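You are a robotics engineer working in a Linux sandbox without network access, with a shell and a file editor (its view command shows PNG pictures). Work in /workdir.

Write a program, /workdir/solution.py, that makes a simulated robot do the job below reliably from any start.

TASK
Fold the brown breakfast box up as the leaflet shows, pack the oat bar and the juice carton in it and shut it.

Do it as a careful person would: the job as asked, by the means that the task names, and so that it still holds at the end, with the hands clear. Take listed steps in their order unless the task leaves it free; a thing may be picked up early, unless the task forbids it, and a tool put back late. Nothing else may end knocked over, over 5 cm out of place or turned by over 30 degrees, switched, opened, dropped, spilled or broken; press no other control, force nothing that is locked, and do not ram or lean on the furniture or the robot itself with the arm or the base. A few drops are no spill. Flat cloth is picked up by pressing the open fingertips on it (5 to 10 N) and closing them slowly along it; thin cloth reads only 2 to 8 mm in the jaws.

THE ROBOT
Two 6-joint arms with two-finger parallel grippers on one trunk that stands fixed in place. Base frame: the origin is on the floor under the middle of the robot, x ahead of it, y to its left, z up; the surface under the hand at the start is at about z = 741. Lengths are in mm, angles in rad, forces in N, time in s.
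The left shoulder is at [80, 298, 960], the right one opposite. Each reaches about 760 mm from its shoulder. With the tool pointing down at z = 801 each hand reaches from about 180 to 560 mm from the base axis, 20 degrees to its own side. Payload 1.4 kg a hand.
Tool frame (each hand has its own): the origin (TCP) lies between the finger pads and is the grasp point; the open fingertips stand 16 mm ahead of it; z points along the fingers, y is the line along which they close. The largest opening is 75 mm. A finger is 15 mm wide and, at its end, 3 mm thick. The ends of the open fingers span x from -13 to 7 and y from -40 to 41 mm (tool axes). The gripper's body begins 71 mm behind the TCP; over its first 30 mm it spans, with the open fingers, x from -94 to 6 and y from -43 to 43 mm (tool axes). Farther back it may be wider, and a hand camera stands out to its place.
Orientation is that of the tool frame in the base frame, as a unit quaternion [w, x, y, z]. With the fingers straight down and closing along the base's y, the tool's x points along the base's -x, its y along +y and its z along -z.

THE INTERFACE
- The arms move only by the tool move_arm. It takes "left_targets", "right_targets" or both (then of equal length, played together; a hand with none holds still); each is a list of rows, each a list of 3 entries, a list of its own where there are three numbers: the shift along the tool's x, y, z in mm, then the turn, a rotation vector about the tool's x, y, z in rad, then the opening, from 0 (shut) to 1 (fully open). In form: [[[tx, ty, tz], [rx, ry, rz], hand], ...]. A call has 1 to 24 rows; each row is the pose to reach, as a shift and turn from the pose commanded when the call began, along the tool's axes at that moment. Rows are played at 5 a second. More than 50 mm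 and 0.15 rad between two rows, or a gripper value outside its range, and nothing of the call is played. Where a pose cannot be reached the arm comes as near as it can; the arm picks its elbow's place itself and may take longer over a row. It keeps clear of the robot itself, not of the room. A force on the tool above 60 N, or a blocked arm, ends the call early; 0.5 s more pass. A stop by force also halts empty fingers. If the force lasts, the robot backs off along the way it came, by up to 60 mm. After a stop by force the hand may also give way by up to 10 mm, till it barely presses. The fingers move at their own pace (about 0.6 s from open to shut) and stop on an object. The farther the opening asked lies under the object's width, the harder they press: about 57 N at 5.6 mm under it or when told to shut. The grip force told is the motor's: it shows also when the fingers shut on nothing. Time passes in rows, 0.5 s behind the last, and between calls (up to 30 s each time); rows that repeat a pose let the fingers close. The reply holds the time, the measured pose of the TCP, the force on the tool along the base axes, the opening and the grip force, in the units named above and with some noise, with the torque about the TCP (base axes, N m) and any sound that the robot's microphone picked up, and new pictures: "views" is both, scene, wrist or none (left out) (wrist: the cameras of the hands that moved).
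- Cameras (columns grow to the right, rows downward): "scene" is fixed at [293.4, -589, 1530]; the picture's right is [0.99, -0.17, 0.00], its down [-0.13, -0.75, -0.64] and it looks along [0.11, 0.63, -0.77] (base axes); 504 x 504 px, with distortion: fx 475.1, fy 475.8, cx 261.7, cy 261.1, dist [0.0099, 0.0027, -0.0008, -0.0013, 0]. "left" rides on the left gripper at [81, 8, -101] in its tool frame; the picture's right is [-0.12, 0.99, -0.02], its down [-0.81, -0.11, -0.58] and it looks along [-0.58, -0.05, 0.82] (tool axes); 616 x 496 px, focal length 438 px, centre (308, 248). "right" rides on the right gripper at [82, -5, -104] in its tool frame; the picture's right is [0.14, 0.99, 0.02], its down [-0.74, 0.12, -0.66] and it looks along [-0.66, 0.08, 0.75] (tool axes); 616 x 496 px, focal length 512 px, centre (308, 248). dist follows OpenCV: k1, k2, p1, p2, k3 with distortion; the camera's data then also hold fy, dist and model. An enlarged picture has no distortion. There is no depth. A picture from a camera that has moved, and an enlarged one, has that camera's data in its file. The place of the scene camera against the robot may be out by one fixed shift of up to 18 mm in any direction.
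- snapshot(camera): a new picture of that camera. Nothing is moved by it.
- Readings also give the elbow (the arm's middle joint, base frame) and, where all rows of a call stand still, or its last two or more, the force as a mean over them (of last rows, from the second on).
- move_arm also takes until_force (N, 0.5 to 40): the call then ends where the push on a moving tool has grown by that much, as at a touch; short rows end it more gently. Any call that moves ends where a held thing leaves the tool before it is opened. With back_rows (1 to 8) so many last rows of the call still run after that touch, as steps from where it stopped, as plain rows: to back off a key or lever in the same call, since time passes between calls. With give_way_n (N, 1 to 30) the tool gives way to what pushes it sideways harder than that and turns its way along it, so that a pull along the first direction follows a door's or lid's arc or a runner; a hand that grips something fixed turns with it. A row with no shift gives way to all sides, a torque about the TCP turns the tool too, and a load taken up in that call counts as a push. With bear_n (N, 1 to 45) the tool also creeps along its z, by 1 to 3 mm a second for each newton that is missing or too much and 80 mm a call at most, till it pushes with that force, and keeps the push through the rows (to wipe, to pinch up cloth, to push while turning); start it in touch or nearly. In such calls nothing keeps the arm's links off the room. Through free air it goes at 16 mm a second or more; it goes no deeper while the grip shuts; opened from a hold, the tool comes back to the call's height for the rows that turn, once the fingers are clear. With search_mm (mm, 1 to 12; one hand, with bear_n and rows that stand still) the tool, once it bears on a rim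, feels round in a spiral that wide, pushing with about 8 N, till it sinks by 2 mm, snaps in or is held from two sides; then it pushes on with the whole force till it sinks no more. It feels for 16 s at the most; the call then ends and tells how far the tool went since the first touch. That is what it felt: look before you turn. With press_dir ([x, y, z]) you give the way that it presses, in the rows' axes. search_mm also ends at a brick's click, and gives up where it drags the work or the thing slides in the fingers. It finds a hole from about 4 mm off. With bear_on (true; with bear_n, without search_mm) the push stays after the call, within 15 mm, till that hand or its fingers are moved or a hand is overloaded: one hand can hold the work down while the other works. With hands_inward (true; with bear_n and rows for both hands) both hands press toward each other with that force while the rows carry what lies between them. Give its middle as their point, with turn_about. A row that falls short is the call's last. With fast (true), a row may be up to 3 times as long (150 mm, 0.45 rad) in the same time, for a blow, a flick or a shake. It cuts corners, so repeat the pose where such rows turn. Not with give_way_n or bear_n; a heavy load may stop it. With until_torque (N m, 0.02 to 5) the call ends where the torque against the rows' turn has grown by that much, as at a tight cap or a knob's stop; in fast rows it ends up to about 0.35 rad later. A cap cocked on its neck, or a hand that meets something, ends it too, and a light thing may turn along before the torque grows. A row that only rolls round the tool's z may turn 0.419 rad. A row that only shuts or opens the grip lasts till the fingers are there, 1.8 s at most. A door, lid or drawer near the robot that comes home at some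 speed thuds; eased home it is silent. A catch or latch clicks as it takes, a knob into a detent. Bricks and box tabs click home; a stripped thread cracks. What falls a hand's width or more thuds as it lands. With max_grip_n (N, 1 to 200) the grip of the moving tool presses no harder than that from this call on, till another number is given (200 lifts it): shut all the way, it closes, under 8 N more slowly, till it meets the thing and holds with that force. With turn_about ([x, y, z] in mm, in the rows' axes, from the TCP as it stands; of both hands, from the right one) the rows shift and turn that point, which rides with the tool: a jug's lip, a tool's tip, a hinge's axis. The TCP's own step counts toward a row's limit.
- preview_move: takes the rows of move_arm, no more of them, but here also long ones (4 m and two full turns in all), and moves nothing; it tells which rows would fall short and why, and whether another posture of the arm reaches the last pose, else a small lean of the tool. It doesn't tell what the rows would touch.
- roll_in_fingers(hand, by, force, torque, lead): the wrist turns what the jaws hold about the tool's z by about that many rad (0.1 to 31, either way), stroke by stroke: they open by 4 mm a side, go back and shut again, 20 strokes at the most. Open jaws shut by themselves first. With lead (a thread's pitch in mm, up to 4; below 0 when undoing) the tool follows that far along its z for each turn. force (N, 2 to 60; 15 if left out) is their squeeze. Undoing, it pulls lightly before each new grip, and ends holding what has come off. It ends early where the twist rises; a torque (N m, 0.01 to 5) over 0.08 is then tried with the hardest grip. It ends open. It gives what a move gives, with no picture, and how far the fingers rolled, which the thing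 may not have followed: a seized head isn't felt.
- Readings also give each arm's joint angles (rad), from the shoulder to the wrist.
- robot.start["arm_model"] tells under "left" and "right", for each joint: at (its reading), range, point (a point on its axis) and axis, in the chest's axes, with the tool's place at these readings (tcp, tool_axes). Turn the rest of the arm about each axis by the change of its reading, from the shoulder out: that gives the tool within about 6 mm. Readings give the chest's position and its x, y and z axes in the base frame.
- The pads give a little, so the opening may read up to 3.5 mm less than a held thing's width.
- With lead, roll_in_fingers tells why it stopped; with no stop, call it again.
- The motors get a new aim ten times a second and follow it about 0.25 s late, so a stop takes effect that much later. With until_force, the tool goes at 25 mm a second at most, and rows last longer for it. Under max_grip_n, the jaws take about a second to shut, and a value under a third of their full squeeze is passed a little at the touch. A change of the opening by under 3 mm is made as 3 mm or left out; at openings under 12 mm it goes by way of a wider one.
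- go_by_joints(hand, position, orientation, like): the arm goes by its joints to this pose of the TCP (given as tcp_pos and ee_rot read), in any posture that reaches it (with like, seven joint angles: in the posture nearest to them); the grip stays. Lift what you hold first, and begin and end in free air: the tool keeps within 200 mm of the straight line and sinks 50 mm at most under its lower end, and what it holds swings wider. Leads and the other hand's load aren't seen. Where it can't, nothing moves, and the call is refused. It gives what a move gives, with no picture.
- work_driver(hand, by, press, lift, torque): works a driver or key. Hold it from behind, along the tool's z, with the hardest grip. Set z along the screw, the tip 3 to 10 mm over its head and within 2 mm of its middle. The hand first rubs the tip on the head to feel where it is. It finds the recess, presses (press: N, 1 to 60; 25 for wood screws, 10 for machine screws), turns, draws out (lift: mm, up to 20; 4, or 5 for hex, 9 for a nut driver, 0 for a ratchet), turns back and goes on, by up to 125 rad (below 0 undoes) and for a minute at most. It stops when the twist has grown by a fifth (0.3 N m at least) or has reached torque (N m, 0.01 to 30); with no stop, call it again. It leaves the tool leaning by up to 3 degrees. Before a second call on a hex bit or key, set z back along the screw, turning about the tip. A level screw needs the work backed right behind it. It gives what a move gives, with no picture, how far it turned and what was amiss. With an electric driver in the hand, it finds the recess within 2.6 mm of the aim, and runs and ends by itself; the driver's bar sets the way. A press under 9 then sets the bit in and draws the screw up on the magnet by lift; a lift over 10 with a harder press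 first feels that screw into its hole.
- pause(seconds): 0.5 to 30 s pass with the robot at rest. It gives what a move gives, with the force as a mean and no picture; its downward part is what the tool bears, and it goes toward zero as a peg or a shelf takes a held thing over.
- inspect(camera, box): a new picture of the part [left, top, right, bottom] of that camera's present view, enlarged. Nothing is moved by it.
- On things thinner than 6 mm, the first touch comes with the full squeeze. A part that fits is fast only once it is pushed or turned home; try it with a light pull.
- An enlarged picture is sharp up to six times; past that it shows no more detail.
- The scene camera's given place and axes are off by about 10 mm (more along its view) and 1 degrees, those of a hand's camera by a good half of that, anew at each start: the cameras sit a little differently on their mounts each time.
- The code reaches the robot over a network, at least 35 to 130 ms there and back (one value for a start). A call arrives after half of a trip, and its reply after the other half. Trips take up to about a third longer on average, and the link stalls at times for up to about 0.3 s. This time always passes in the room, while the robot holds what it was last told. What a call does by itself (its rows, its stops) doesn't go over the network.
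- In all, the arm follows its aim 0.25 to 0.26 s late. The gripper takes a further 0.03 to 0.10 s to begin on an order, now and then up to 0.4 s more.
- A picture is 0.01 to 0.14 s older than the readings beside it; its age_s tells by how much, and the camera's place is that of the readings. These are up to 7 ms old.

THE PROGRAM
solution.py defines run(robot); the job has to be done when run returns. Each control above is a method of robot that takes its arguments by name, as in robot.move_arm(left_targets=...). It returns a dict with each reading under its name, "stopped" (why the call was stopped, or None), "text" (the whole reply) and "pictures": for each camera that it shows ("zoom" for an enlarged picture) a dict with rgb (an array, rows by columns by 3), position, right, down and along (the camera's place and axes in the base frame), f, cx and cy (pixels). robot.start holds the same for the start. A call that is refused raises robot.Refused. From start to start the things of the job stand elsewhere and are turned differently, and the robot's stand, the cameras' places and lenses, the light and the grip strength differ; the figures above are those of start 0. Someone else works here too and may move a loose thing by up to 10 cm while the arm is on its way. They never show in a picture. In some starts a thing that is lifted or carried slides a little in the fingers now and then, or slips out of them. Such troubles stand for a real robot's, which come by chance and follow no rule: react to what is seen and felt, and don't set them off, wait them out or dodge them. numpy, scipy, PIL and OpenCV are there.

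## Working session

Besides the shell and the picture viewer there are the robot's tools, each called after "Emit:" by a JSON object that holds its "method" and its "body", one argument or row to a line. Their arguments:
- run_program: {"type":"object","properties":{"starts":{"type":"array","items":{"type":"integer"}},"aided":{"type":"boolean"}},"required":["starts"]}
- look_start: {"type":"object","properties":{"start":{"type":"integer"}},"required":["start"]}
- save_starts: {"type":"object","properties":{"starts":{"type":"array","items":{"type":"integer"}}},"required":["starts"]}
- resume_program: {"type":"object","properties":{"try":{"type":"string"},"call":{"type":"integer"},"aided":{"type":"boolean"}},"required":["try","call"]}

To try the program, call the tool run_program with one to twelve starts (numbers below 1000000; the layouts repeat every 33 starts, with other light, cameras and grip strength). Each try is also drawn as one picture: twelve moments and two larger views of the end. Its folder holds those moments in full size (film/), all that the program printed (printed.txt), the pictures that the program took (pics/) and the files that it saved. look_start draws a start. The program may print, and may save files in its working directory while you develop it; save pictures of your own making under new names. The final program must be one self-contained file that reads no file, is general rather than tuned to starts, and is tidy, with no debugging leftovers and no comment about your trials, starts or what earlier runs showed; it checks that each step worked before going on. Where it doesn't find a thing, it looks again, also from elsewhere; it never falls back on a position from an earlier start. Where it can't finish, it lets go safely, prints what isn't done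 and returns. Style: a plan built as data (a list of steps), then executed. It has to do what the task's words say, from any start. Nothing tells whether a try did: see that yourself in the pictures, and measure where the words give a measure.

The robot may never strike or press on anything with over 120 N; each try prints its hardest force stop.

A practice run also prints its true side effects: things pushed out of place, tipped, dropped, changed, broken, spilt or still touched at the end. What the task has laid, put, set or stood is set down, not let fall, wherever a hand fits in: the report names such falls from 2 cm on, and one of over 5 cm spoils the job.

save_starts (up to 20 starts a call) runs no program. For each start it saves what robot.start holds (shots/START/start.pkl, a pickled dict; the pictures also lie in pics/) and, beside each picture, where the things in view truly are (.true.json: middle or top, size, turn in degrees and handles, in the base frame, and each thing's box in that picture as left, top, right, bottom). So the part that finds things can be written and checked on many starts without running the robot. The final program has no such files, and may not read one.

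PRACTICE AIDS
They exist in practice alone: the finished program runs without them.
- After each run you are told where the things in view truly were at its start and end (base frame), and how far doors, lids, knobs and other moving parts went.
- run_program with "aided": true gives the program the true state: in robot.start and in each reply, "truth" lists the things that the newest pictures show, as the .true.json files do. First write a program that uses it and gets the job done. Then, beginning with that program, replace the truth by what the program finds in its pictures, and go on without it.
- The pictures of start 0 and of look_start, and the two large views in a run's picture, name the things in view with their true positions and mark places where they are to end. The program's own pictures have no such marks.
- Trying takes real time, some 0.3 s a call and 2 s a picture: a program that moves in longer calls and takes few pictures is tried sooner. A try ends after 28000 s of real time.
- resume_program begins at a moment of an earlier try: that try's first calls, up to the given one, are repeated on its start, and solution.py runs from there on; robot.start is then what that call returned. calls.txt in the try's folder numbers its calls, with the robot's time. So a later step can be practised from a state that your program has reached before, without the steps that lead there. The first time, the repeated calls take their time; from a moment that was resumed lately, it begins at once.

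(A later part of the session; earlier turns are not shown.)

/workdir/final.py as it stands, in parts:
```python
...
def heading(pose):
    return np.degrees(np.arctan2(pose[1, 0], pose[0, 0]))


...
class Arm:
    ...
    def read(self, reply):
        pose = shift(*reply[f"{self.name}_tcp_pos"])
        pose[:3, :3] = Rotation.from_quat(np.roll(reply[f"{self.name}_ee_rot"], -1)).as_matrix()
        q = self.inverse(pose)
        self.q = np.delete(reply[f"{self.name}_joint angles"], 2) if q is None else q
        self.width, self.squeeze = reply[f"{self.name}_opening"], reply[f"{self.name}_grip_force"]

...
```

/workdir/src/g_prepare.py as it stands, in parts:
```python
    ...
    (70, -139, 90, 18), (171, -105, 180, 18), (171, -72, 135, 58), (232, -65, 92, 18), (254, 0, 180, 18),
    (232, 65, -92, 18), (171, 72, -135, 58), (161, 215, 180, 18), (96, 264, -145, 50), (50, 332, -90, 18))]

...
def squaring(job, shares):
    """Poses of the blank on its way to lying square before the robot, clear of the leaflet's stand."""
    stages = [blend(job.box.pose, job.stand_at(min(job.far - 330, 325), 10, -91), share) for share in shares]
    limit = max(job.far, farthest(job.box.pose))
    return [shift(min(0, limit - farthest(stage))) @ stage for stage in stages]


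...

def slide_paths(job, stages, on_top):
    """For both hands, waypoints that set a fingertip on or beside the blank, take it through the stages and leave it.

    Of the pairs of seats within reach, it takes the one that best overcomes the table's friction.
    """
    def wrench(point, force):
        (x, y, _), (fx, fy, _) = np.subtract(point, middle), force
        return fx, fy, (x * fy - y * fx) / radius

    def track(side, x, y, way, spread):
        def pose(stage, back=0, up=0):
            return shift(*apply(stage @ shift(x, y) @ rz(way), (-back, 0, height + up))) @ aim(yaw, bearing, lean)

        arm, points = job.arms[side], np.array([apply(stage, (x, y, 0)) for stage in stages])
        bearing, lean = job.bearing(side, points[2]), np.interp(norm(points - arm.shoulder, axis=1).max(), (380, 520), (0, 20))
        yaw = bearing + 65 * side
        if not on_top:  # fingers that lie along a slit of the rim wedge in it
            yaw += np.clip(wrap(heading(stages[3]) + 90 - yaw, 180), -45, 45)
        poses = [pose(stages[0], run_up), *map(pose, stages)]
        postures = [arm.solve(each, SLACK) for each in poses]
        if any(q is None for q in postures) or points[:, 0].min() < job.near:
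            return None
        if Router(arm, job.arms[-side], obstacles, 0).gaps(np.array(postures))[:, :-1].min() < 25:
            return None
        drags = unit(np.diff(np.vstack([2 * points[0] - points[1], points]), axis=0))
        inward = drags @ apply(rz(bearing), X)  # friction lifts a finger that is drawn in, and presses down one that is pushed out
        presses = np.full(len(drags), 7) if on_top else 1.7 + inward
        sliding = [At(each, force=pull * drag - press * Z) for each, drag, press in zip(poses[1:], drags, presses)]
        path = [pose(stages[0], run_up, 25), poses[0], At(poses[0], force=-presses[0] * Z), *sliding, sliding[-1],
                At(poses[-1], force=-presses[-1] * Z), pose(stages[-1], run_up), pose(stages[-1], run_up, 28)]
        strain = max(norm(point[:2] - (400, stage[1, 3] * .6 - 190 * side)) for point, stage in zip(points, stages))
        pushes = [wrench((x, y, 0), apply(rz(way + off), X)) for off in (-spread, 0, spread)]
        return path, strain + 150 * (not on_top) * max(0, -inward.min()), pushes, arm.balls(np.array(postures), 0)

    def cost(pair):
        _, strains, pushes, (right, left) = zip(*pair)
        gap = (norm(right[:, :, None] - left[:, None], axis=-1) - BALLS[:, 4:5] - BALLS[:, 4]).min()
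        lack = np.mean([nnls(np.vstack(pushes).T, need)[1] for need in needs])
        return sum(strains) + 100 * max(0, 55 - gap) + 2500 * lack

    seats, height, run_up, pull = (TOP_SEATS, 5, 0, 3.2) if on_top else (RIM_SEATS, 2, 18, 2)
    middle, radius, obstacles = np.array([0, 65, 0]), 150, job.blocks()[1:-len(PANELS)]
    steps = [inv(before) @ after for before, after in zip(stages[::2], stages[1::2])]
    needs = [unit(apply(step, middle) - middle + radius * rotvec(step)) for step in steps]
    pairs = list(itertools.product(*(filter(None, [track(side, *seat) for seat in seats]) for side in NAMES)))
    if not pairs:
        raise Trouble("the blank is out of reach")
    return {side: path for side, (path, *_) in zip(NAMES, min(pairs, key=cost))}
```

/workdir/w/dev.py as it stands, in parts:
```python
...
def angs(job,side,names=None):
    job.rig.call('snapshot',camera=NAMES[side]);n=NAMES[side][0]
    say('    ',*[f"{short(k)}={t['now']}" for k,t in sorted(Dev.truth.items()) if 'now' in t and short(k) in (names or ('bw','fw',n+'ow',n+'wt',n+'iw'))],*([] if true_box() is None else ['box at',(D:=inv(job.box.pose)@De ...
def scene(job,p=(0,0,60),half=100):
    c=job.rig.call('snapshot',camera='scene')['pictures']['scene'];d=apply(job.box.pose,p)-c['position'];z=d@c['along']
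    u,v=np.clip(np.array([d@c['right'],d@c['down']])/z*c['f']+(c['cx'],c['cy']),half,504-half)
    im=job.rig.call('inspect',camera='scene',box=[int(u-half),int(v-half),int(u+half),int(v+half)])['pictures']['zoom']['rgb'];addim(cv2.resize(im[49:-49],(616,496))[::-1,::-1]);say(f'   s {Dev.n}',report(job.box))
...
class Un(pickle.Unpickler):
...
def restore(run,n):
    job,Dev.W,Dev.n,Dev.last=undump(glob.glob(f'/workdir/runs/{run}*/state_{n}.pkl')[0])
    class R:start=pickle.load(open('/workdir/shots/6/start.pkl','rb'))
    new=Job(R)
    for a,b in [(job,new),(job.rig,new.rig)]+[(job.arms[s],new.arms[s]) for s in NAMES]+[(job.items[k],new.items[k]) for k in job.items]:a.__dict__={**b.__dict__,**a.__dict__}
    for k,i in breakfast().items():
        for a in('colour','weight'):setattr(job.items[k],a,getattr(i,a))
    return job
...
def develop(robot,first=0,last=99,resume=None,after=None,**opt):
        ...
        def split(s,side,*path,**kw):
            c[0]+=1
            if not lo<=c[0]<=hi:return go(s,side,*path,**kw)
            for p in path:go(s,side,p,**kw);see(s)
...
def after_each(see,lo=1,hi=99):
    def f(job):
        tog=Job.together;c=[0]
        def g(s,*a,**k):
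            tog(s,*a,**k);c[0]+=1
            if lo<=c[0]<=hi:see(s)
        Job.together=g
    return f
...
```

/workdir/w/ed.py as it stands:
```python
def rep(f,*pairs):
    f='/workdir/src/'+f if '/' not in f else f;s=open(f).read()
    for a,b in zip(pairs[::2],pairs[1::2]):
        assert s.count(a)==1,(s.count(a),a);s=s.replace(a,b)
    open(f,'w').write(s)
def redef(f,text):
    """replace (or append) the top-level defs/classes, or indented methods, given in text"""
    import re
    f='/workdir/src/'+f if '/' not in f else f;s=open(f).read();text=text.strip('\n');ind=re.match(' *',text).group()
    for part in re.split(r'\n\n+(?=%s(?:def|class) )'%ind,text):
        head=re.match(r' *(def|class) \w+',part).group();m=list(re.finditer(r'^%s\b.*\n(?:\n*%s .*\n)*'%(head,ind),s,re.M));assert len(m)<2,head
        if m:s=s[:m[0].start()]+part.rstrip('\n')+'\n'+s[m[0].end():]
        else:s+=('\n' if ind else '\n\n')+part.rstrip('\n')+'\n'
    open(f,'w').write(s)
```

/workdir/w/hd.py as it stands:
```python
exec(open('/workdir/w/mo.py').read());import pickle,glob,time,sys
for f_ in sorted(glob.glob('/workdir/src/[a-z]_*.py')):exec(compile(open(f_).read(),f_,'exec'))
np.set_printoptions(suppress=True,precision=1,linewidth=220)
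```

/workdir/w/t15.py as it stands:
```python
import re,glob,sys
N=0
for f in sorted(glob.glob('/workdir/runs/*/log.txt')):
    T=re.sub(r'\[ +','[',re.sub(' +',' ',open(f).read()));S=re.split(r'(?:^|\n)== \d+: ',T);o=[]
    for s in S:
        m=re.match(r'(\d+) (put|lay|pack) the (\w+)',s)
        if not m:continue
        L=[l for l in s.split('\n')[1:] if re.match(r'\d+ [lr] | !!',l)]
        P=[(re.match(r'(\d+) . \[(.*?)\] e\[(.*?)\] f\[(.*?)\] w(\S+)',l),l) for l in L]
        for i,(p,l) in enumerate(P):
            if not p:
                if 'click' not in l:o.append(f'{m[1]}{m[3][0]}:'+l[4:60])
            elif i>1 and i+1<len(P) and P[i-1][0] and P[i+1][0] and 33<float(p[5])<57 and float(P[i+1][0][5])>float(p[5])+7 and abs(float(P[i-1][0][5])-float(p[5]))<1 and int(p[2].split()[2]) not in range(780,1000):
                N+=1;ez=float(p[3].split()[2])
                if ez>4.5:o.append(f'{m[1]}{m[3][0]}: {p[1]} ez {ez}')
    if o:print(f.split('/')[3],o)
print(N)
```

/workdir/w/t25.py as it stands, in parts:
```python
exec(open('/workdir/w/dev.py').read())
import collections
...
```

```bash
cd /workdir && cp -r src bak/s12 && python w/t15.py | grep 163_; RUN=163_start100 w/lg '== .*: 2 ' '== .*: 4 ' | cut -c1-190 | grep -v "^[0-9]* . \[.* w[3-7][0-9]" | head -90
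```

```text
163_start76 ['1o: 111 ez 5.2']
163_start80 ['17o:372 ["left hand out of reach, approached as far as the a']
163_start100
== 116: 2 put the juice carton aside
 i 122 juice carton 0.6 [276.1 -47.2] 1 [76.5 44.5 30.1] ERR [1.1 0.6 -0.4] 0 true size [45.0, 76.0, 31.0]
 i 157 juice carton 0.6 [336.9 -140.5] -179 [76.5 44.5 30.3] ERR [1.1 0.3 -0.4] 0 true size [45.0, 76.0, 31.0]
 i 186 juice carton 0.7 [580.5 -336.8] -3 [76.4 44.4 30. ] ERR [1. 0.5 -0.5] -0 true size [45.0, 76.0, 31.0]
== 186: 3 square the blank
 # 190 0.90/450 moved [-0.1 0.1 0. ] -0.0 ERR [-0.1 0.1 0. ] -0.0
195 r [470 -124 777] e[-0.8 2.9 2.1] f[-1. -0.7 4.7] w0.0 | l [296 185 777] e[5.1 1.4 2. ] f[-0.8 -0.6 0.2] w0.0
 # 199 0.92/648 moved [-77.8 -10. -0. ] -26.1 ERR [-0.1 0.2 0. ] -0.0
204 r [470 -183 774] e[-7.3 0.7 -1.9] f[0.2 -0.4 3.4] w0.0 | l [331 267 774] e[1.9 -0.9 0.7] f[-0.1 0.1 -0.7] w0.0
 # 209 0.96/512 moved [39.3 -8.2 0. ] 4.0 ERR [-0.2 -0.6 0. ] 0.0
214 r [407 -175 774] e[-2.2 3.3 -0.7] f[-0.8 -0.7 4.7] w0.0 | l [413 192 774] e[4.9 0.3 2.6] f[-0.3 -0.1 -0.4] w0.0
 # 218 0.98/480 moved [-13.1 -41.8 0. ] -8.8 ERR [0.4 0.9 0. ] -0.0
223 r [458 -177 774] e[2.8 1.2 1.1] f[-0.3 -0.2 0.4] w0.0 | l [275 249 774] e[3.3 -3.7 0.8] f[-0.3 0.8 -0.3] w0.0
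 # 227 0.98/426 moved [10.3 -67.3 0. ] -9.5 ERR [-0.3 0.7 0. ] -0.1
231 r [429 -58 777] e[-5.8 -2.4 -0.1] f[0.8 0.2 0.2] w0.0 | l [334 228 777] e[2.5 -3.9 0.3] f[0.1 0.7 -0.1] w0.0
 # 235 0.99/471 moved [30.2 -44. 0. ] -1.0 ERR [-0.3 1. 0. ] 0.0
239 r [412 -172 774] e[2.3 -0.9 0.3] f[-0.6 0.1 2. ] w0.0 | l [418 196 774] e[3.8 -0.6 1.4] f[-0.5 -0. -0.4] w0.0
 # 243 0.98/456 moved [22.6 -43.1 0. ] 0.2 ERR [-0.3 0.7 0. ] -0.1
247 r [429 -59 777] e[-4.6 0. 0.5] f[0.6 -0.1 1.7] w0.0 | l [334 228 777] e[2.8 -3.9 -0.2] f[-0.1 0.7 0.3] w0.0
 # 251 0.98/461 moved [22.5 -41.2 0. ] -0.1 ERR [-0.2 1. 0. ] -0.2
255 r [411 -173 774] e[2.1 -0.7 1.4] f[-0.4 0.1 0.8] w0.0 | l [418 195 774] e[3. -1.2 1. ] f[-0.5 0.1 0.4] w0.0
 # 259 0.98/456 moved [19.5 -41.1 0. ] 0.4 ERR [-0.2 0.7 0. ] 0.0
263 r [428 -60 777] e[-0.9 4.3 -0.1] f[-0.4 -0.9 3.1] w0.0 | l [334 227 777] e[2.6 -4.2 -2. ] f[0. 0.6 1.5] w0.0
 # 267 0.98/466 moved [18.4 -38.5 0. ] 0.1 ERR [-0.5 1.2 0. ] 0.1
271 r [411 -173 774] e[2.2 -0.7 1.8] f[-0.4 0.2 0. ] w0.0 | l [417 194 774] e[3.4 -1.2 0.5] f[-0.3 0.1 -0.8] w0.0
 # 275 0.98/443 moved [14. -39.6 0. ] 0.5 ERR [0.1 0.6 0. ] 0.0
279 r [326 -203 777] e[-1. 2.5 -2.1] f[0.1 -0.5 1.7] w0.0 | l [333 227 777] e[2.2 -4.6 -0.5] f[0.1 0.8 1.4] w0.0
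 # 283 0.98/458 moved [13.7 -37.5 0. ] 0.3 ERR [-0.4 1. 0. ] 0.0
287 r [411 -174 774] e[0.2 -1.9 1. ] f[-0.1 0.3 0.8] w0.0 | l [417 194 774] e[1.2 -0.4 0.8] f[-0.1 0. -0.4] w0.0
 # 291 0.98/448 moved [13.5 -36.8 0. ] 0.9 ERR [-0.1 0.6 0. ] 0.1
RETRY 291 the blank does not slide into place ['square_blank:247']
 # 305 0.80/975 moved [0.2 -1. 1. ] -0.0 ERR [0.1 -0.5 1. ] 0.1
 # 309 0.94/430 moved [-0.1 0.4 -1. ] 0.0 ERR [-0.1 -0.1 0. ] 0.1
313 r [325 -203 777] e[0.9 0.9 -0.5] f[-0.4 0. 2. ] w0.0 | l [333 226 777] e[0.5 -5.2 -1.4] f[-0. 1. 0.9] w0.0
 # 317 0.97/457 moved [12.4 -35.4 0. ] 0.8 ERR [-0.4 1.1 0. ] -0.0
321 r [410 -174 774] e[2.3 -0.5 0.2] f[-0.6 0.1 1.6] w0.0 | l [417 193 774] e[4.4 -1.9 2. ] f[-0.3 0.2 -1.7] w0.0
 # 325 0.97/445 moved [11.4 -36.2 0. ] 0.8 ERR [-0.3 0.8 0. ] 0.0
329 r [325 -204 777] e[-0.1 2.2 -0.3] f[-0.2 -0.2 3.1] w0.0 | l [333 226 777] e[1.6 -4.1 -0.8] f[0. 0.7 1.7] w0.0
 # 333 0.98/462 moved [11.1 -34.7 0. ] 0.8 ERR [-0.3 1.3 0. ] -0.0
337 r [410 -174 774] e[3. 0.5 1. ] f[-0.3 -0. -0.2] w0.0 | l [417 193 774] e[4.8 -0.3 1.1] f[-0.3 -0.1 -1.4] w0.0
 # 341 0.96/449 moved [10.2 -35.6 0. ] 0.5 ERR [-0.1 0.8 0. ] -0.0
345 r [325 -204 777] e[0.2 2.9 -0.5] f[-0.1 -0.4 1.9] w0.0 | l [333 226 777] e[2.7 -6.2 -0.6] f[0.2 1.3 -0.8] w0.0
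 # 349 0.98/459 moved [9.6 -33.7 0. ] 0.5 ERR [-0.3 1.1 0. ] 0.1
353 r [410 -174 774] e[1.8 1.7 1. ] f[-0.4 -0.3 1.5] w0.0 | l [417 193 774] e[3.9 -1.4 1.3] f[-0.4 0.1 -0.5] w0.0
 # 357 0.97/456 moved [10.4 -33.5 0. ] 0.6 ERR [0.1 1. 0. ] -0.1
361 r [325 -204 777] e[-0.4 2.4 0.1] f[0. -0.3 2.4] w0.0 | l [333 226 777] e[1.6 -6. -0.8] f[0. 1.1 1. ] w0.0
 # 365 0.97/457 moved [9.7 -32.2 0. ] 0.5 ERR [-0.3 1.3 0. ] -0.1
369 r [410 -174 774] e[1.8 -0.3 1.8] f[-0.3 0. 0.5] w0.0 | l [417 193 774] e[3.8 -1. 1.4] f[-0.2 0.1 -1.2] w0.0
 # 373 0.97/444 moved [7.7 -34.2 0. ] 0.2 ERR [-0.4 0.6 0. ] 0.2
377 r [325 -204 777] e[1.5 2.1 0.8] f[-0. -0.2 1.4] w0.0 | l [333 226 777] e[3.1 -5.5 -1.1] f[0.1 1. 0.6] w0.0
 # 381 0.98/453 moved [7.8 -32.7 0. ] 0.2 ERR [-0.2 1.3 0. ] -0.1
385 r [410 -174 774] e[0.8 2.4 1.3] f[-0.3 -0.6 2.3] w0.0 | l [417 193 774] e[4.4 -1.9 2.7] f[-0.2 0.2 -3. ] w0.0
 # 389 0.98/455 moved [8.2 -32.4 0. ] 0.4 ERR [0.2 1. 0. ] 0.1
393 r [325 -204 777] e[0.2 3.7 -0.7] f[0.1 -0.7 0.7] w0.0 | l [333 226 777] e[1.4 -5.5 -0.8] f[0.2 1.1 0.5] w0.0
 # 397 0.98/451 moved [7.3 -31.6 0. ] 0.3 ERR [-0.5 1.2 0. ] 0.2
401 r [410 -174 774] e[3.3 -0.4 1.5] f[-0.5 0.1 0.8] w0.0 | l [417 193 774] e[3.2 -1.1 1.5] f[-0.3 0.1 -0.5] w0.0
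 # 405 0.98/452 moved [6.7 -31.4 0. ] 0.1 ERR [-0. 0.5 0. ] 0.1
RETRY 405 the blank does not slide into place ['square_blank:247']
 # 419 0.81/997 moved [0.4 -0.8 1. ] 0.0 ERR [0.2 -0.3 1. ] -0.0
 # 423 0.98/438 moved [-0.1 0.4 -1. ] 0.0 ERR [0.1 0. 0. ] 0.0
427 r [325 -204 777] e[1.6 0.6 0.2] f[-0.3 0. 1. ] w0.0 | l [332 226 777] e[1.9 -4.9 -2.8] f[-0.2 0.7 2.6] w0.0
 # 431 0.98/451 moved [6.1 -29.9 0. ] 0.2 ERR [-0.3 0.9 0. ] 0.1
435 r [410 -175 774] e[0.8 1.3 1.2] f[-0.4 -0.3 2.5] w0.0 | l [416 193 774] e[3.6 -0.2 0.7] f[-0.3 -0. -0.2] w0.0
 # 439 0.99/461 moved [8.7 -29.5 0. ] 0.0 ERR [0.1 0.8 0. ] -0.0
443 r [325 -204 777] e[-1.6 3. -0.8] f[0.2 -0.7 0.8] w0.0 | l [332 226 777] e[1.3 -4.8 -1.6] f[0.1 0.9 1.1] w0.0
 # 447 0.98/455 moved [8.1 -29. 0. ] 0.0 ERR [-0.1 1.1 0. ] -0.1
451 r [410 -174 774] e[1.1 2.4 -0.4] f[-0.3 -0.5 1.7] w0.0 | l [416 193 774] e[3.4 -0.3 0.3] f[-0.5 -0. 0.7] w0.0
 # 455 0.99/464 moved [8.5 -28.7 0. ] 0.3 ERR [0.1 1. 0. ] -0.0
459 r [324 -204 777] e[-0. 3. -0.9] f[-0.2 -0.5 1.9] w0.0 | l [332 226 777] e[2. -4.6 -1.5] f[0.1 0.8 1.5] w0.0
 # 463 0.99/457 moved [8. -28.4 0. ] 0.2 ERR [-0.2 1.1 0. ] 0.2
467 r [410 -174 774] e[2. 1.6 -0.1] f[-0.3 -0.3 1.4] w0.0 | l [416 193 774] e[4. -0.7 1. ] f[-0.4 0. -0.1] w0.0
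 # 471 0.98/460 moved [7.4 -27.8 0. ] 0.4 ERR [-0. 0.7 0. ] -0.1
475 r [324 -204 777] e[-0.6 3.8 -1.1] f[0.2 -0.8 0.8] w0.0 | l [332 226 777] e[1.6 -6.2 -1.5] f[0.1 1.2 0.1] w0.0
 # 479 0.99/459 moved [7.2 -26.9 0. ] 0.3 ERR [-0.2 1.2 0. ] 0.1
483 r [409 -174 774] e[1.8 2.9 -0.6] f[-0.3 -0.6 1.3] w0.0 | l [416 193 774] e[3.7 -1.7 0.6] f[-0.4 0.2 -0.6] w0.0
 # 487 0.98/456 moved [8.3 -27. 0. ] 0.4 ERR [-0. 0.9 0. ] 0.2
491 r [324 -204 777] e[-0.2 2.9 -0.6] f[-0.1 -0.4 2.1] w0.0 | l [332 226 777] e[1.6 -6.6 -1.8] f[0. 1.2 1.2] w0.0
 # 495 0.98/458 moved [8. -26.4 0. ] 0.3 ERR [0. 0.9 0. ] 0.0
499 r [409 -174 774] e[1.3 1.3 -0.5] f[-0.5 -0.3 2.8] w0.0 | l [416 193 774] e[4.8 -0.4 0.2] f[-0.4 0. -0.1] w0.0
 # 503 0.98/462 moved [8.3 -26.1 0. ] 0.3 ERR [0.1 0.7 0. ] 0.2
507 r [324 -204 777] e[0.2 3. -1.1] f[-0.1 -0.5 1.8] w0.0 | l [332 226 777] e[2.1 -5.5 -1.6] f[0.1 1. 0.7] w0.0
 # 511 0.98/458 moved [8.1 -25.7 0. ] 0.2 ERR [-0.1 1.1 0. ] 0.2
== 511: 4 lay the oat bar ready
```

View /workdir/runs/163_start100/film.png

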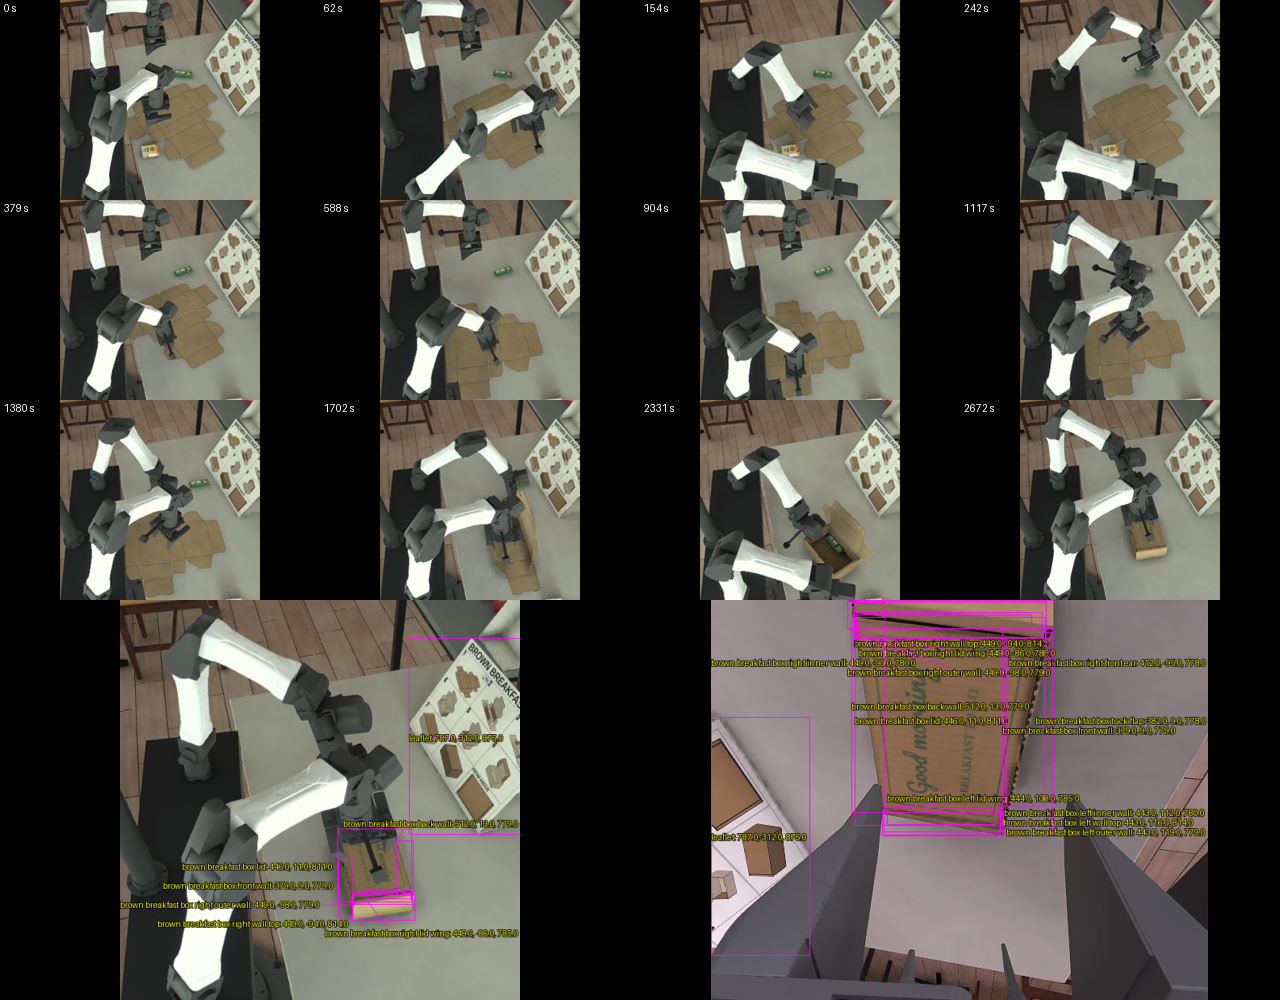

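```bash
cd /workdir && grep -c "w0.0 | l" runs/163_*/log.txt >/dev/null; for r in runs/1{34,40,63}_start*; do echo -n "$(basename $r | sed 's/_start/:/') $(awk '/^== .*: 3 /{f=1} /^== .*: 4 /{f=0} f&&/ \| l /{n++} END{print n+0}' $r/log.txt), "; done; echo; cat > w/t26.py <<'E'
exec(open('/workdir/w/dev.py').read())
import inspect
src=open('src/g_prepare.py').read();src=src[src.index('def slide_paths'):]
src=src.replace("    pairs = list(","""    for side in NAMES:print(side,[(s[:2],round(t[1])) if (t:=track(side,*s)) else WHY[0] for s in seats])
    pairs = list(""").replace("    return {side: path for side, (path","    print('cost',sorted(round(cost(p)) for p in pairs)[:4],np.round(needs,2))\n    return {side: path for side, (path")
src=src.replace("points[:, 0].min() < job.near:\n","points[:, 0].min() < job.near:\n            WHY[0]=f'{x},{y}:'+('near' if points[:, 0].min() < job.near else 'ik')\n").replace(".min() < 25:\n",".min() < 25:\n            WHY[0]=f'{x},{y}:gap'\n")
WHY=[0];exec(src)
job=restore('163_start100',291);print(job.box.pose[:3,3],heading(job.box.pose),job.near,job.far,squaring(job,[1])[0][:3,3])
for top in (0,1):slide_paths(job,squaring(job,np.linspace(0,1.1,6)),top)
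E
python w/t26.py; grep "^box" runs/163_start100/log.txt
```

```text
134:38 2, 134:44 1, 134:45 2, 134:46 1, 134:47 1, 134:48 16, 134:50 2, 134:52 1, 134:66 3, 134:67 2, 134:72 2, 134:73 2, 140:68 2, 140:69 3, 140:70 2, 140:71 1, 140:74 3, 140:75 2, 140:76 2, 140:77 3, 140:81 2, 140:82 1, 140:84 2, 140:85 2, 163:100 35, 163:101 2, 163:102 2, 163:103 1, 163:75 2, 163:76 2, 163:78 1, 163:79 1, 163:80 1, 163:81 2, 163:83 1, 163:99 2, 
[282.8  -4.7 744.4] -90.0284897072171 164.5577584661005 670.9260336628481 [325.   10.  744.4]
1 ['70,-139:near', '171,-105:gap', '171,-72:gap', '232,-65:gap', ((254, 0), 282), ((232, 65), 217), ((171, 72), 198), ((161, 215), 294), ((96, 264), 362), '50,332:ik', '-70,-139:near', '-171,-105:gap', '-171,-72:gap', '-232,-65:gap', '-254,0:gap', ((-232, 65), 534), ((-171, 72), 480), '-161,215:ik', '-96,264:ik', '-50,332:ik']
-1 ['70,-139:near', '171,-105:gap', '171,-72:gap', '232,-65:gap', '254,0:gap', ((232, 65), 454), ((171, 72), 404), '161,215:ik', '96,264:ik', '50,332:ik', '-70,-139:near', '-171,-105:gap', '-171,-72:gap', '-232,-65:gap', ((-254, 0), 265), ((-232, 65), 198), ((-171, 72), 167), ((-161, 215), 279), ((-96, 264), 340), '-50,332:ik']
cost [365, 449, 464, 548] [[-0.3  0.9 -0.1]
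 [-0.3  0.9 -0.1]
 [-0.3  0.9 -0.1]]
1 ['-70,-95:gap', '0,-95:gap', '70,-95:gap', '-215,0:gap', '-140,0:gap', ((140, 0), 127), ((215, 0), 120), ((-70, 100), 264), ((0, 100), 195), ((70, 100), 126), '-120,205:ik', ((0, 205), 233), ((120, 205), 150), '0,290:ik']
-1 ['-70,-95:gap', '0,-95:gap', '70,-95:gap', ((-215, 0), 119), ((-140, 0), 128), '140,0:gap', '215,0:gap', ((-70, 100), 123), ((0, 100), 193), ((70, 100), 262), ((-120, 205), 153), ((0, 205), 232), '120,205:ik', '0,290:ik']
cost [240, 243, 245, 246] [[-0.3  0.9 -0.1]
 [-0.3  0.9 -0.1]
 [-0.3  0.9 -0.1]]
box [408.7 178.8 744.4] -158 far 671
```

```bash
cd /workdir && sed -n 1,60p src/b_box.py; grep -n "class Router" -A42 src/c_arm.py; grep -n "^BALLS" -B2 -A6 src/c_arm.py
```

```text
# ----------------------------------------------------------------------------------- the box

THICK = 3.
NAMES = {1: "right", -1: "left"}
Panel = namedtuple("Panel", "parent outward hinge outline")


def rectangle(x0, x1, y0, y1):
    return np.array([(x0, y0), (x1, y0), (x1, y1), (x0, y1)], float)


def die_cut():
    """The panels of the flat blank, each after the one that it hangs on."""
    def symmetric(half):
        return half + [(-x, y) for x, y in half[::-1]]

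    front = symmetric([(105, -66.5), (105, -135.3), (10.8, -135.3), (9.4, -130), (4.5, -125.2)])
    flap = symmetric([(92.3, 265.3), (92.3, 306), (90.8, 314), (86, 322), (78.5, 326.7), (69.5, 328.4)])
    ear = np.array([(105, 70), (163, 70), (167, 73.8), (167, 117.5), (142, 130.6), (105, 133.2)])
    inner = [(184.1, 63.3), (250.3, 60.6), (250.3, 48.6), (253.3, 46), (253.3, 24), (250.3, 21.7)]
    inner = np.array(inner + [(x, -y) for x, y in inner[::-1]])
    wing = np.array([(97, 138.6), (107, 139.8), (116.5, 144.2), (125, 150.5), (137, 163.3),
                     (148.5, 179), (156.8, 194), (156.8, 237.3), (97, 259)])
    rows = [("floor", None, (0, 0), 0, rectangle(-108.3, 108.3, -66.5, 66.5)),
            ("front wall", "floor", (0, -1), 66.5, front),
            ("back wall", "floor", (0, 1), 66.5, rectangle(-105, 105, 66.5, 135.8)),
            ("lid", "back wall", (0, 1), 135.8, rectangle(-97, 97, 135.8, 265.3)),
            ("flap", "lid", (0, 1), 265.3, flap)]
    for side, name in NAMES.items():
        out, flip = (side, 0), (side, 1)
        rows += [(f"{name} front ear", "front wall", out, 105, ear * (side, -1)),
                 (f"{name} back ear", "back wall", out, 105, ear * flip),
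                 (f"{name} outer wall", "floor", out, 108.3, rectangle(108.3, 177.4, -67.8, 67.8) * flip),
                 (f"{name} wall top", f"{name} outer wall", out, 177.4, rectangle(177.4, 184.1, -63.6, 63.6) * flip),
                 (f"{name} inner wall", f"{name} wall top", out, 184.1, inner * flip),
                 (f"{name} wing", "lid", out, 96.8, wing * flip)]
    panels = {}
    for name, parent, outward, hinge, outline in rows:
        outline = np.array(outline, float)
        anticlockwise = cv2.contourArea(outline.astype("f"), True) > 0
        panels[name] = Panel(parent, np.array([*outward, 0.]), hinge, outline if anticlockwise else outline[::-1])
    return panels


PANELS = die_cut()
CREASES = list(PANELS)[1:]


def crease(name):
    """A point on a panel's crease and the axis that it folds about, in the flat blank."""
    outward = PANELS[name].outward
    return outward * PANELS[name].hinge + (0, 0, THICK / 2), np.array([outward[1], -outward[0], 0])


def folded(angles):
    """For each panel, the pose that takes it from the flat blank to its folded place."""
    poses = {"floor": np.eye(4)}
    for name in CREASES:
174:class Router:
175-    """Finds a way through free air for one arm, by its joints."""
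176-
177-    def __init__(self, arm, other, blocks, opening):
178-        self.arm, self.opening = arm, opening
179-        self.other = other.balls(other.q, other.opening)
180-        self.to_block = inv(np.array([block.pose for block in [TRUNK] + blocks]))[:, :3]
181-        self.half = np.array([block.half for block in [TRUNK] + blocks])
182-
183-    def gaps(self, q):
184-        """For each posture, the gap to each block and to the other arm."""
185-        balls, radii = self.arm.balls(q, self.opening), BALLS[:, 4]
186-        local = np.einsum("bij,nkj->nkbi", self.to_block[..., :3], balls[:, 6:]) + self.to_block[..., 3]
187-        blocks = (norm(np.maximum(abs(local) - self.half, 0), axis=-1) - radii[6:, None]).min(1)
188-        other = (norm(balls[:, :, None] - self.other, axis=-1) - radii[:, None] - radii).min((1, 2))
189-        return np.c_[blocks, other - 18]
190-
191-    def length(self, start, end):
192-        return norm(self.arm.balls(start, 0) - self.arm.balls(end, 0), axis=-1).max(-1)
193-
194-    def route(self, start, end):
195-        """The postures to pass, ending with `end`. Near its ends the way may be as tight as they are."""
196-        ends = np.array([start, end])
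197-        at_ends = self.gaps(ends) - 2
198-
199-        def free(first, second, margin):
200-            q = np.linspace(first, second, int(self.length(first, second) / 14) + 3)
201-            allowed = [gap + .25 * self.length(q, posture)[:, None] for posture, gap in zip(ends, at_ends)]
202-            return (self.gaps(q) >= np.minimum(np.minimum(*allowed), margin)).all()
203-
204-        if free(start, end, 22):
205-            return [end]
206-        random = np.random.default_rng(0)
207-        detours = [(out, -up, fold * up, 0, 0, 0) for out in (.25, 0, -.25, -.5) for up in (.05, .3, .6) for fold in (0, 1)]
208-        detours += list(random.normal(size=(30, 6)) * random.uniform(.1, .45, (30, 1)))
209-        vias = (np.linspace(start, end, 5)[:, None] + detours).reshape(-1, 6)
210-        vias = vias.clip(LOWEST + (1, .9, .45, .5, .25, .15), HIGHEST - (1, .3, .4, .1, .25, .15))
211-        vias = vias[self.gaps(vias).min(1) > 22]
212-        vias = vias[np.argsort(self.length(vias, start) + self.length(vias, end))]
213-        for margin in (22, 10):
214-            after, before = [], []
215-            for via in vias:
216-                from_start, to_end = free(start, via, margin), free(via, end, margin)
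19-
20-# Balls that cover an arm: link, x, y, z, radius, and which way the ball moves as the jaws open.
21:BALLS = np.array(
22-    [(1, 0, 0, z, 44, 0) for z in (130, 200, 264)]
23-    + [(2, x, 0, 60, r, 0) for x, r in ((30, 36), (80, 35), (125, 35), (165, 35), (205, 42), (248, 48))]
24-    + [(3, 44, 0, -36, 37, 0), (3, 71, 0, -76, 38, 0), (4, 5, 0, 0, 37, 0)]
25-    + [(6, -43, 0, -145, 33, 0), (6, -44, 0, -110, 32, 0)]
26-    + [(6, x, y, -86, 15, 0) for x in (-82, -45, -8) for y in (-30, 30)]
27-    + [(6, x, 0, z, r, 0) for x, z, r in ((25, -108, 9), (45, -110, 8), (65, -114, 8), (90, -118, 17))]
```

```bash
cd /workdir && python - <<'E'
exec(open('w/ed.py').read())
rep('g_prepare.py','''    (232, 65, -92, 18), (171, 72, -135, 58), (161, 215, 180, 18), (96, 264, -145, 50), (50, 332, -90, 18))]''','''    (232, 65, -92, 18), (171, 72, -135, 58), (137, 157, 137, 18), (161, 215, 180, 18), (96, 264, -145, 50),
    (50, 332, -90, 18))]''')
E
python w/t26.py | grep cost; sed -n 1,75p src/i_sides.py; for s in 76 81 100; do RUN=163_start$s w/lg '== .*: 10 ' '== .*: 11 ' | cut -c1-150; done
```

```text
cost [365, 449, 464, 471] [[-0.3  0.9 -0.1]
cost [240, 243, 245, 246] [[-0.3  0.9 -0.1]


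# ------------------------------------------------------------------- the ears and side walls

ENDS = {1: "back", -1: "front"}
# For the right hand, with the ear at 0, 45, 100 and 145 degrees: camera's side, way of the lean, lean.
EAR_AIMS = {1: [(-115, -14, 54), (-115, -8, 49), (-135, -35, 47), (-148, -67, 42)],
            -1: [(-150, -75, 22), (-135, -37, 42), (-130, -20, 42), (-130, -10, 42)]}


def side_parts(side):
    return [f"{NAMES[side]} {part}" for part in ("outer wall", "wall top", "inner wall", "front ear", "back ear")]


def side_wall_angles(job, side):
    """How far a side wall stands up, and how far its inner part is rolled over."""
    outer, top, inner = (job.box.angles[name] for name in side_parts(side)[:3])
    return outer, top + inner


def fold_ear(job, side, end):
    """Sweeps an ear far into the box with the shut fingers, so that it springs back to about square."""
    def at(angle, out=41, up=20):
        point = apply(swung(ear, angles[wall], angle), (side * (105 + out), end * (66.5 + up), -2.5))
        way = [np.interp(angle, (0, 45, 100, 145), column) for column in zip(*EAR_AIMS[end])]
        return shift(*point) @ mirrored(side, aim(*way))

    wall, ear, angles = f"{ENDS[end]} wall", f"{NAMES[side]} {ENDS[end]} ear", job.box.angles
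    arm, start = job.arms[side], angles[ear]
    if start > 79:
        return
    lean_back_wall(job, 86)  # keeps its ear off the floor and the lid's wing clear of the side wall
    if end > 0:
        approach, pressing = [at(start, 100, 70), at(start - 20, 95, 30), at(start - 35, 45)], At(force=1.5 * Y)
    else:
        approach, pressing = [at(start - 35, 55, 100), at(start - 35, 55)], At()
    job.reach(side, approach[0], 0)
    job.go(side, *approach)
    job.go(side, *map(at, np.linspace(start - 10, 147, 9)), pressing, speed=70, dwell=2)
    for _ in range(3):
        if end * job.miss(side)[1] < -8:
            arm.insist(.5)
            job.go(side, pressing, dwell=2)
    job.rig.call("pause", seconds=10)
    arm.relax()
    job.go(side, *map(at, np.linspace(130, 55, 5)), shift(45 * side, 0, 65) @ at(55), speed=80)
    angles[ear] = 81
    job.look(side, (80 * side, 0, 30), {ear: 12, "front wall": 7, "back wall": 2})
    if angles[ear] < 55:
        raise Trouble("the ear does not stay folded")


def side_wall_finger(side, x, y, z, lean, back, opening, force=(0, 0, 0)):
    """A waypoint for the finger that faces the middle of the box, given as for the right hand."""
    at = one_finger((x, y, z), ry(lean) @ rx(back) @ aim(-90), -X, opening)
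    return At(mirrored(side, at.pose), opening, np.multiply(force, (side, 1, 1)))


def rolling(side, inner, down=0, clear=0):
    """A waypoint with one fingertip on the inner wall, and the other by the middle of the upright outer wall."""
    top = min(.85 * inner, 88)
    x, y, z = apply(swung("right inner wall", 90, top, inner - top), (min(210 + inner / 4, 231), 15, -1.5))
    across = 109.5 + np.interp(inner, (70, 90, 120), (11, 8, 0)) - x
    up = max(z - 42 + max(inner - 105, 0) / 4, 0)
    lean = np.degrees(np.arctan2(up, across))
    return side_wall_finger(side, x + clear, y, z, lean, 38, min(np.hypot(across, up), FULL), (-min(down / 2, 1.2), 0, -down))


def raise_side_wall(job, side):
    """Scoops a side wall off the table and stands it up. Leaves the open fingers astride its top."""
    def under(x, z, lean):
        return side_wall_finger(side, x, 0, z, lean, 25, 0)

    def raising(outer, inner, opening=0):
        fold = swung("right inner wall", outer, inner / 2, inner / 2)
163_start76
== 247: 10 fold the right back ear in
248 l [-91 68 57] e[0.7 4. 1. ] f[-0.9 -0.2 -3.9] w2.3
251 r [148 82 20] e[-7.6 -2.8 4.2] f[2.2 0.6 1.8] w0.0
252 r [73 42 23] e[-3.7 -18.3 -13.2] f[1. 2.9 1.5] w0.0
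253 r [73 42 23] e[-1.7 -15.6 -12.8] f[1.9 2.4 3.8] w0.0
254 r [73 42 23] e[-1.1 -14.4 -12.1] f[2.4 2.4 5.3] w0.0
255 r [73 42 23] e[-0.8 -13.7 -11.8] f[3. 2.2 7. ] w0.0
257 r [177 37 89] e[1.3 4.4 0.1] f[-0.3 -0.8 -0.4] w0.0
 # 261 0.89/726 moved [-5.2 9.9 3.1] 2.0 ERR [-0.1 -0.5 0.7] 0.0 t2 fw=91(89) bw=85(85) rbe=50(50)
RETRY 261 the ear does not stay folded ['fold_ear:50']
262 r [145 -72 163] e[0.1 -0.8 -0.3] f[0. -0.1 0.3] w75.0
263 r [419 -165 963] e[3.3 2.5 3.1] f[-0.1 -0.3 -1.2] w75.0
264 l [-88 69 57] e[-3. 1.4 -0.6] f[1.1 -0. -1.4] w2.3
266 l [-82 61 56] e[-0.9 -0.1 -0.1] f[0.4 0.2 -0.2] w15.3
269 l [-82 61 56] e[1.2 -1. 3. ] f[-0.3 0.1 -0.2] w2.9
270 l [-82 61 56] e[1. -0.8 3.7] f[-0. 0.3 -2.6] w2.9
 # 274 0.89/523 moved [5.5 -15.2 -1.8] -2.8 ERR [1. -0.4 2. ] -0.1 t1
275 l [-93 71 55] e[-0. -1.4 1.9] f[0.2 0.5 -4.6] w2.9
278 r [149 60 22] e[-5.3 -3.9 0.4] f[1.8 0.3 1.6] w0.0
279 r [73 42 23] e[0.3 -1.8 -2.7] f[0.9 0.3 2.2] w0.0
281 r [177 37 89] e[0.3 3.7 2.2] f[-0.1 -0.3 -0.5] w0.0
 # 285 0.90/736 moved [-1.6 0.5 -1.1] 0.8 ERR [0.4 -0.4 1.9] -0.1 rbe=86(83)
== 285: 11 fold the right front ear in
163_start81
== 247: 10 fold the right back ear in
248 l [-91 69 58] e[2.6 4.3 1.9] f[-0.9 0. -4.4] w2.5
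251 r [148 81 21] e[-3.9 0.1 6.5] f[1. 1.5 1.1] w0.0
252 r [73 42 23] e[-4.5 -19.2 -14.3] f[1.8 2.1 2.4] w0.0
253 r [73 42 23] e[-2.7 -17.1 -13.6] f[3. 1.5 4.7] w0.0
254 r [73 42 23] e[-1.2 -14.8 -13.3] f[4.5 0.2 7.7] w0.0
255 r [73 42 23] e[1.9 -12.6 -12.7] f[3.9 1. 7.8] w0.0
257 r [177 37 89] e[0.8 4.4 3. ] f[-0. -0.6 -0.4] w0.0
 # 261 0.83/629 moved [-6.6 10.1 2.1] 1.3 ERR [1.1 -1.1 0.3] -0.0 t1 fw=90(89) bw=86(86) rbe=54
RETRY 261 the ear does not stay folded ['fold_ear:50']
262 r [177 -68 152] e[0.5 -0.7 0.5] f[-0.1 0.3 -0.6] w74.8
263 r [425 -196 965] e[2.6 0.4 2.5] f[-0.1 0. -0.9] w74.8
264 l [-87 71 59] e[-2.3 1.5 -0. ] f[0.6 -0.4 -1.3] w2.5
266 l [-82 61 58] e[-0.5 -2.6 2.7] f[0.1 0.2 0.1] w15.5
269 l [-82 61 58] e[1.5 2.2 1.4] f[-0.6 -0.5 -0.1] w4.2
270 l [-82 61 58] e[1.8 2. 2.2] f[-0.4 -0.2 -2.1] w4.2
 # 274 0.88/428 moved [4.9 -20.5 -1.7] -3.7 ERR [1. -1.1 0.7] 0.1
275 l [-93 73 58] e[1. -0.6 2.6] f[0.2 1.2 -4. ] w3.5
278 r [149 60 22] e[-1.7 -1.4 0.7] f[0.4 0.8 0.7] w0.0
279 r [73 42 23] e[0. 4.4 2.7] f[0.8 0.1 1.5] w0.0
281 r [177 37 89] e[2. 3.5 1.4] f[-0.7 -0.5 -0.7] w0.0
 # 285 0.83/643 moved [0.8 1.4 -0.2] 1.0 ERR [1. -1.4 0.4] -0.0 rbe=93(88)
== 285: 11 fold the right front ear in
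163_start100
== 698: 10 fold the right back ear in
699 l [-92 70 56] e[1. 2.1 -2.3] f[-0.9 0.1 -3.2] w2.4
702 r [148 81 21] e[-5. -2.7 6.9] f[1.4 0.9 1.7] w0.0
703 r [73 42 23] e[-7.6 -22.3 -11.7] f[1.3 3.9 0.8] w0.0
704 r [73 42 23] e[-3.3 -17.1 -11.3] f[2.6 2.6 4. ] w0.0
705 r [73 42 23] e[0.7 -14. -11. ] f[3.1 1.9 6. ] w0.0
706 r [73 42 23] e[4.2 -10.6 -10.1] f[3. 1.3 7.4] w0.0
708 r [177 37 89] e[1. 2.2 1.3] f[-0.3 -0.8 -0.5] w0.0
 # 712 0.80/662 moved [-8.9 16.5 0. ] 3.4 ERR [0.8 -0.3 0.8] 0.2 fw=85(84) bw=86(86) rbe=47 lfe=-20(-43)
RETRY 712 the ear does not stay folded ['fold_ear:50']
713 r [146 -74 175] e[0. -2. -0.5] f[0.1 -0. 0.3] w74.5
714 r [425 -169 980] e[1.6 2.8 1.2] f[-0.1 -0.5 -0.6] w74.5
715 l [-89 69 54] e[-2.7 1.5 -0.5] f[1.1 0.3 -1.2] w2.4
717 l [-80 58 56] e[-1.2 -0.9 -2.1] f[0.2 0.2 0.6] w15.4
719 l [-80 58 56] e[1.5 0.6 1.7] f[-0.4 -0.1 -0.5] w2.4
720 l [-80 58 56] e[1.1 -0.1 -2.3] f[-0.3 0. -2.1] w2.4
 # 724 0.91/457 moved [11.5 -16.8 -0.2] -2.5 ERR [0.2 0.3 0.7] 0.3 lfe=-20(-44)
725 l [-95 71 57] e[0.9 -0.4 -3.1] f[-0.4 -0.1 -4.5] w2.4
727 r [150 62 22] e[-4.4 -2.5 1.3] f[1.2 0.9 1.3] w0.0
728 r [73 42 23] e[1.2 -3.9 -2.2] f[0.7 0.4 2.3] w0.0
730 r [177 37 89] e[0.7 2.6 0.7] f[-0. -0.8 -0.1] w0.0
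 # 734 0.84/674 moved [0.1 -0.6 -0. ] -0.2 ERR [0.2 -0.3 1.6] 0.0 rbe=89(84) lfe=-20(-44)
== 734: 11 fold the right front ear in
```

```bash
cd /workdir && cat > w/t27.py <<'E'
import re,glob,sys
for f in sorted(sum((glob.glob(f'/workdir/runs/{r}_*/log.txt') for r in sys.argv[2:]),[])):
    T=re.sub(r'\[ +','[',re.sub(' +',' ',open(f).read()));S=re.split(r'(?:^|\n)== \d+: ',T)
    for s in S:
        if not s.startswith(sys.argv[1]+' '):continue
        s=s.split('RETRY')[0];E=re.findall(r'\d+ . \[(-?\d+) .*?\] e\[(.*?)\]',s)
        r=lambda e:' '.join(f'{float(x):.0f}' for x in e.split())
        print(f.split('/')[3].replace('_start',':'),'|'.join(r(e) for x,e in E if abs(int(x))in range(70,77) or abs(int(x)) in range(135,160)),*re.findall(r'[rl][bf]e=\S+',s)[-1:],end=' ;; ')
E
python w/t27.py 10 134 140 163; cat > solution.py <<'E'
exec(open('/workdir/w/dev.py').read())
TRIES=1
def see(job):
    scene(job,(90,40,50),60);angs(job,1,('bw','rbe','rw','lid'))
def run(robot):develop(robot,first=10,last=11,resume=('163_start76',247),before=after_each(see,2,3))
E
```

```text
134:38 2 4 -1 lfe=-19(-43) ;; 134:44 2 -10 -4|2 5 0 rbe=94(87) ;; 134:45 2 4 -0 lfe=-19(-43) ;; 134:46 3 3 1 rfe=86(84) ;; 134:47 1 4 0 rbe=89(84) ;; 134:50 3 5 -1 lfe=-24(-43) ;; 134:52 2 5 0 rbe=91(86) ;; 134:66 2 5 0 rfe=87(84) ;; 134:67 2 3 2 rfe=87(84) ;; 134:72 2 6 1 lfe=-21(-41) ;; 134:73 2 -11 -4|2 6 1 rbe=91(87) ;; 140:68 -6 -6 2|1 0 2 lfe=-20(-44) ;; 140:69 -6 -2 10|-0 0 0 rbe=89(87) ;; 140:70 -6 -6 3|2 -2 -3 rbe=88(84) ;; 140:71 -5 -1 8|1 -2 -1 rbe=90(84) ;; 140:74 -10 -7 1|1 1 -0 lfe=-19(-42) ;; 140:75 -7 -1 9|1 -1 -3 rbe=91(87) ;; 140:76 -3 -3 5|2 -1 -2 rbe=87(84) ;; 140:77 -6 1 8|0 2 -0 lfe=-21(-44) ;; 140:81 -6 -4 1|1 2 0 rbe=92(86) ;; 140:82 -10 -2 5|0 -2 -4 rbe=89(86) ;; 140:84 -6 -3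 5|-7 -22 -12|-4 -18 -11|0 -13 -10|2 -12 -10 lfe=-21(-44) ;; 140:85 -4 -4 4|2 -2 -1 rbe=88(84) ;; 163:100 -5 -3 7|-8 -22 -12|-3 -17 -11|1 -14 -11|4 -11 -10 lfe=-20(-43) ;; 163:101 -6 -3 4|0 -3 -0 rbe=86(84) ;; 163:102 -3 -4 5|0 -3 -3 lfe=-20(-44) ;; 163:103 -4 -6 -0|3 -2 -1 rbe=87(83) ;; 163:75 -0 -2 -1|1 -4 -2 rbe=88(85) ;; 163:76 -8 -3 4|-4 -18 -13|-2 -16 -13|-1 -14 -12|-1 -14 -12 rbe=50(50) ;; 163:78 -6 -3 6|-0 0 -0 rbe=88(84) ;; 163:79 -4 -3 5|-2 -1 -2 rbe=88(86) ;; 163:80 -5 -3 4|2 -2 -1 rbe=85(83) ;; 163:81 -4 0 6|-4 -19 -14|-3 -17 -14|-1 -15 -13|2 -13 -13 rbe=54 ;; 163:83 -6 -2 8|1 2 1 rbe=91(88) ;; 163:99 -4 -1 6|-0 1 -1 rbe=92(86) ;; 
```

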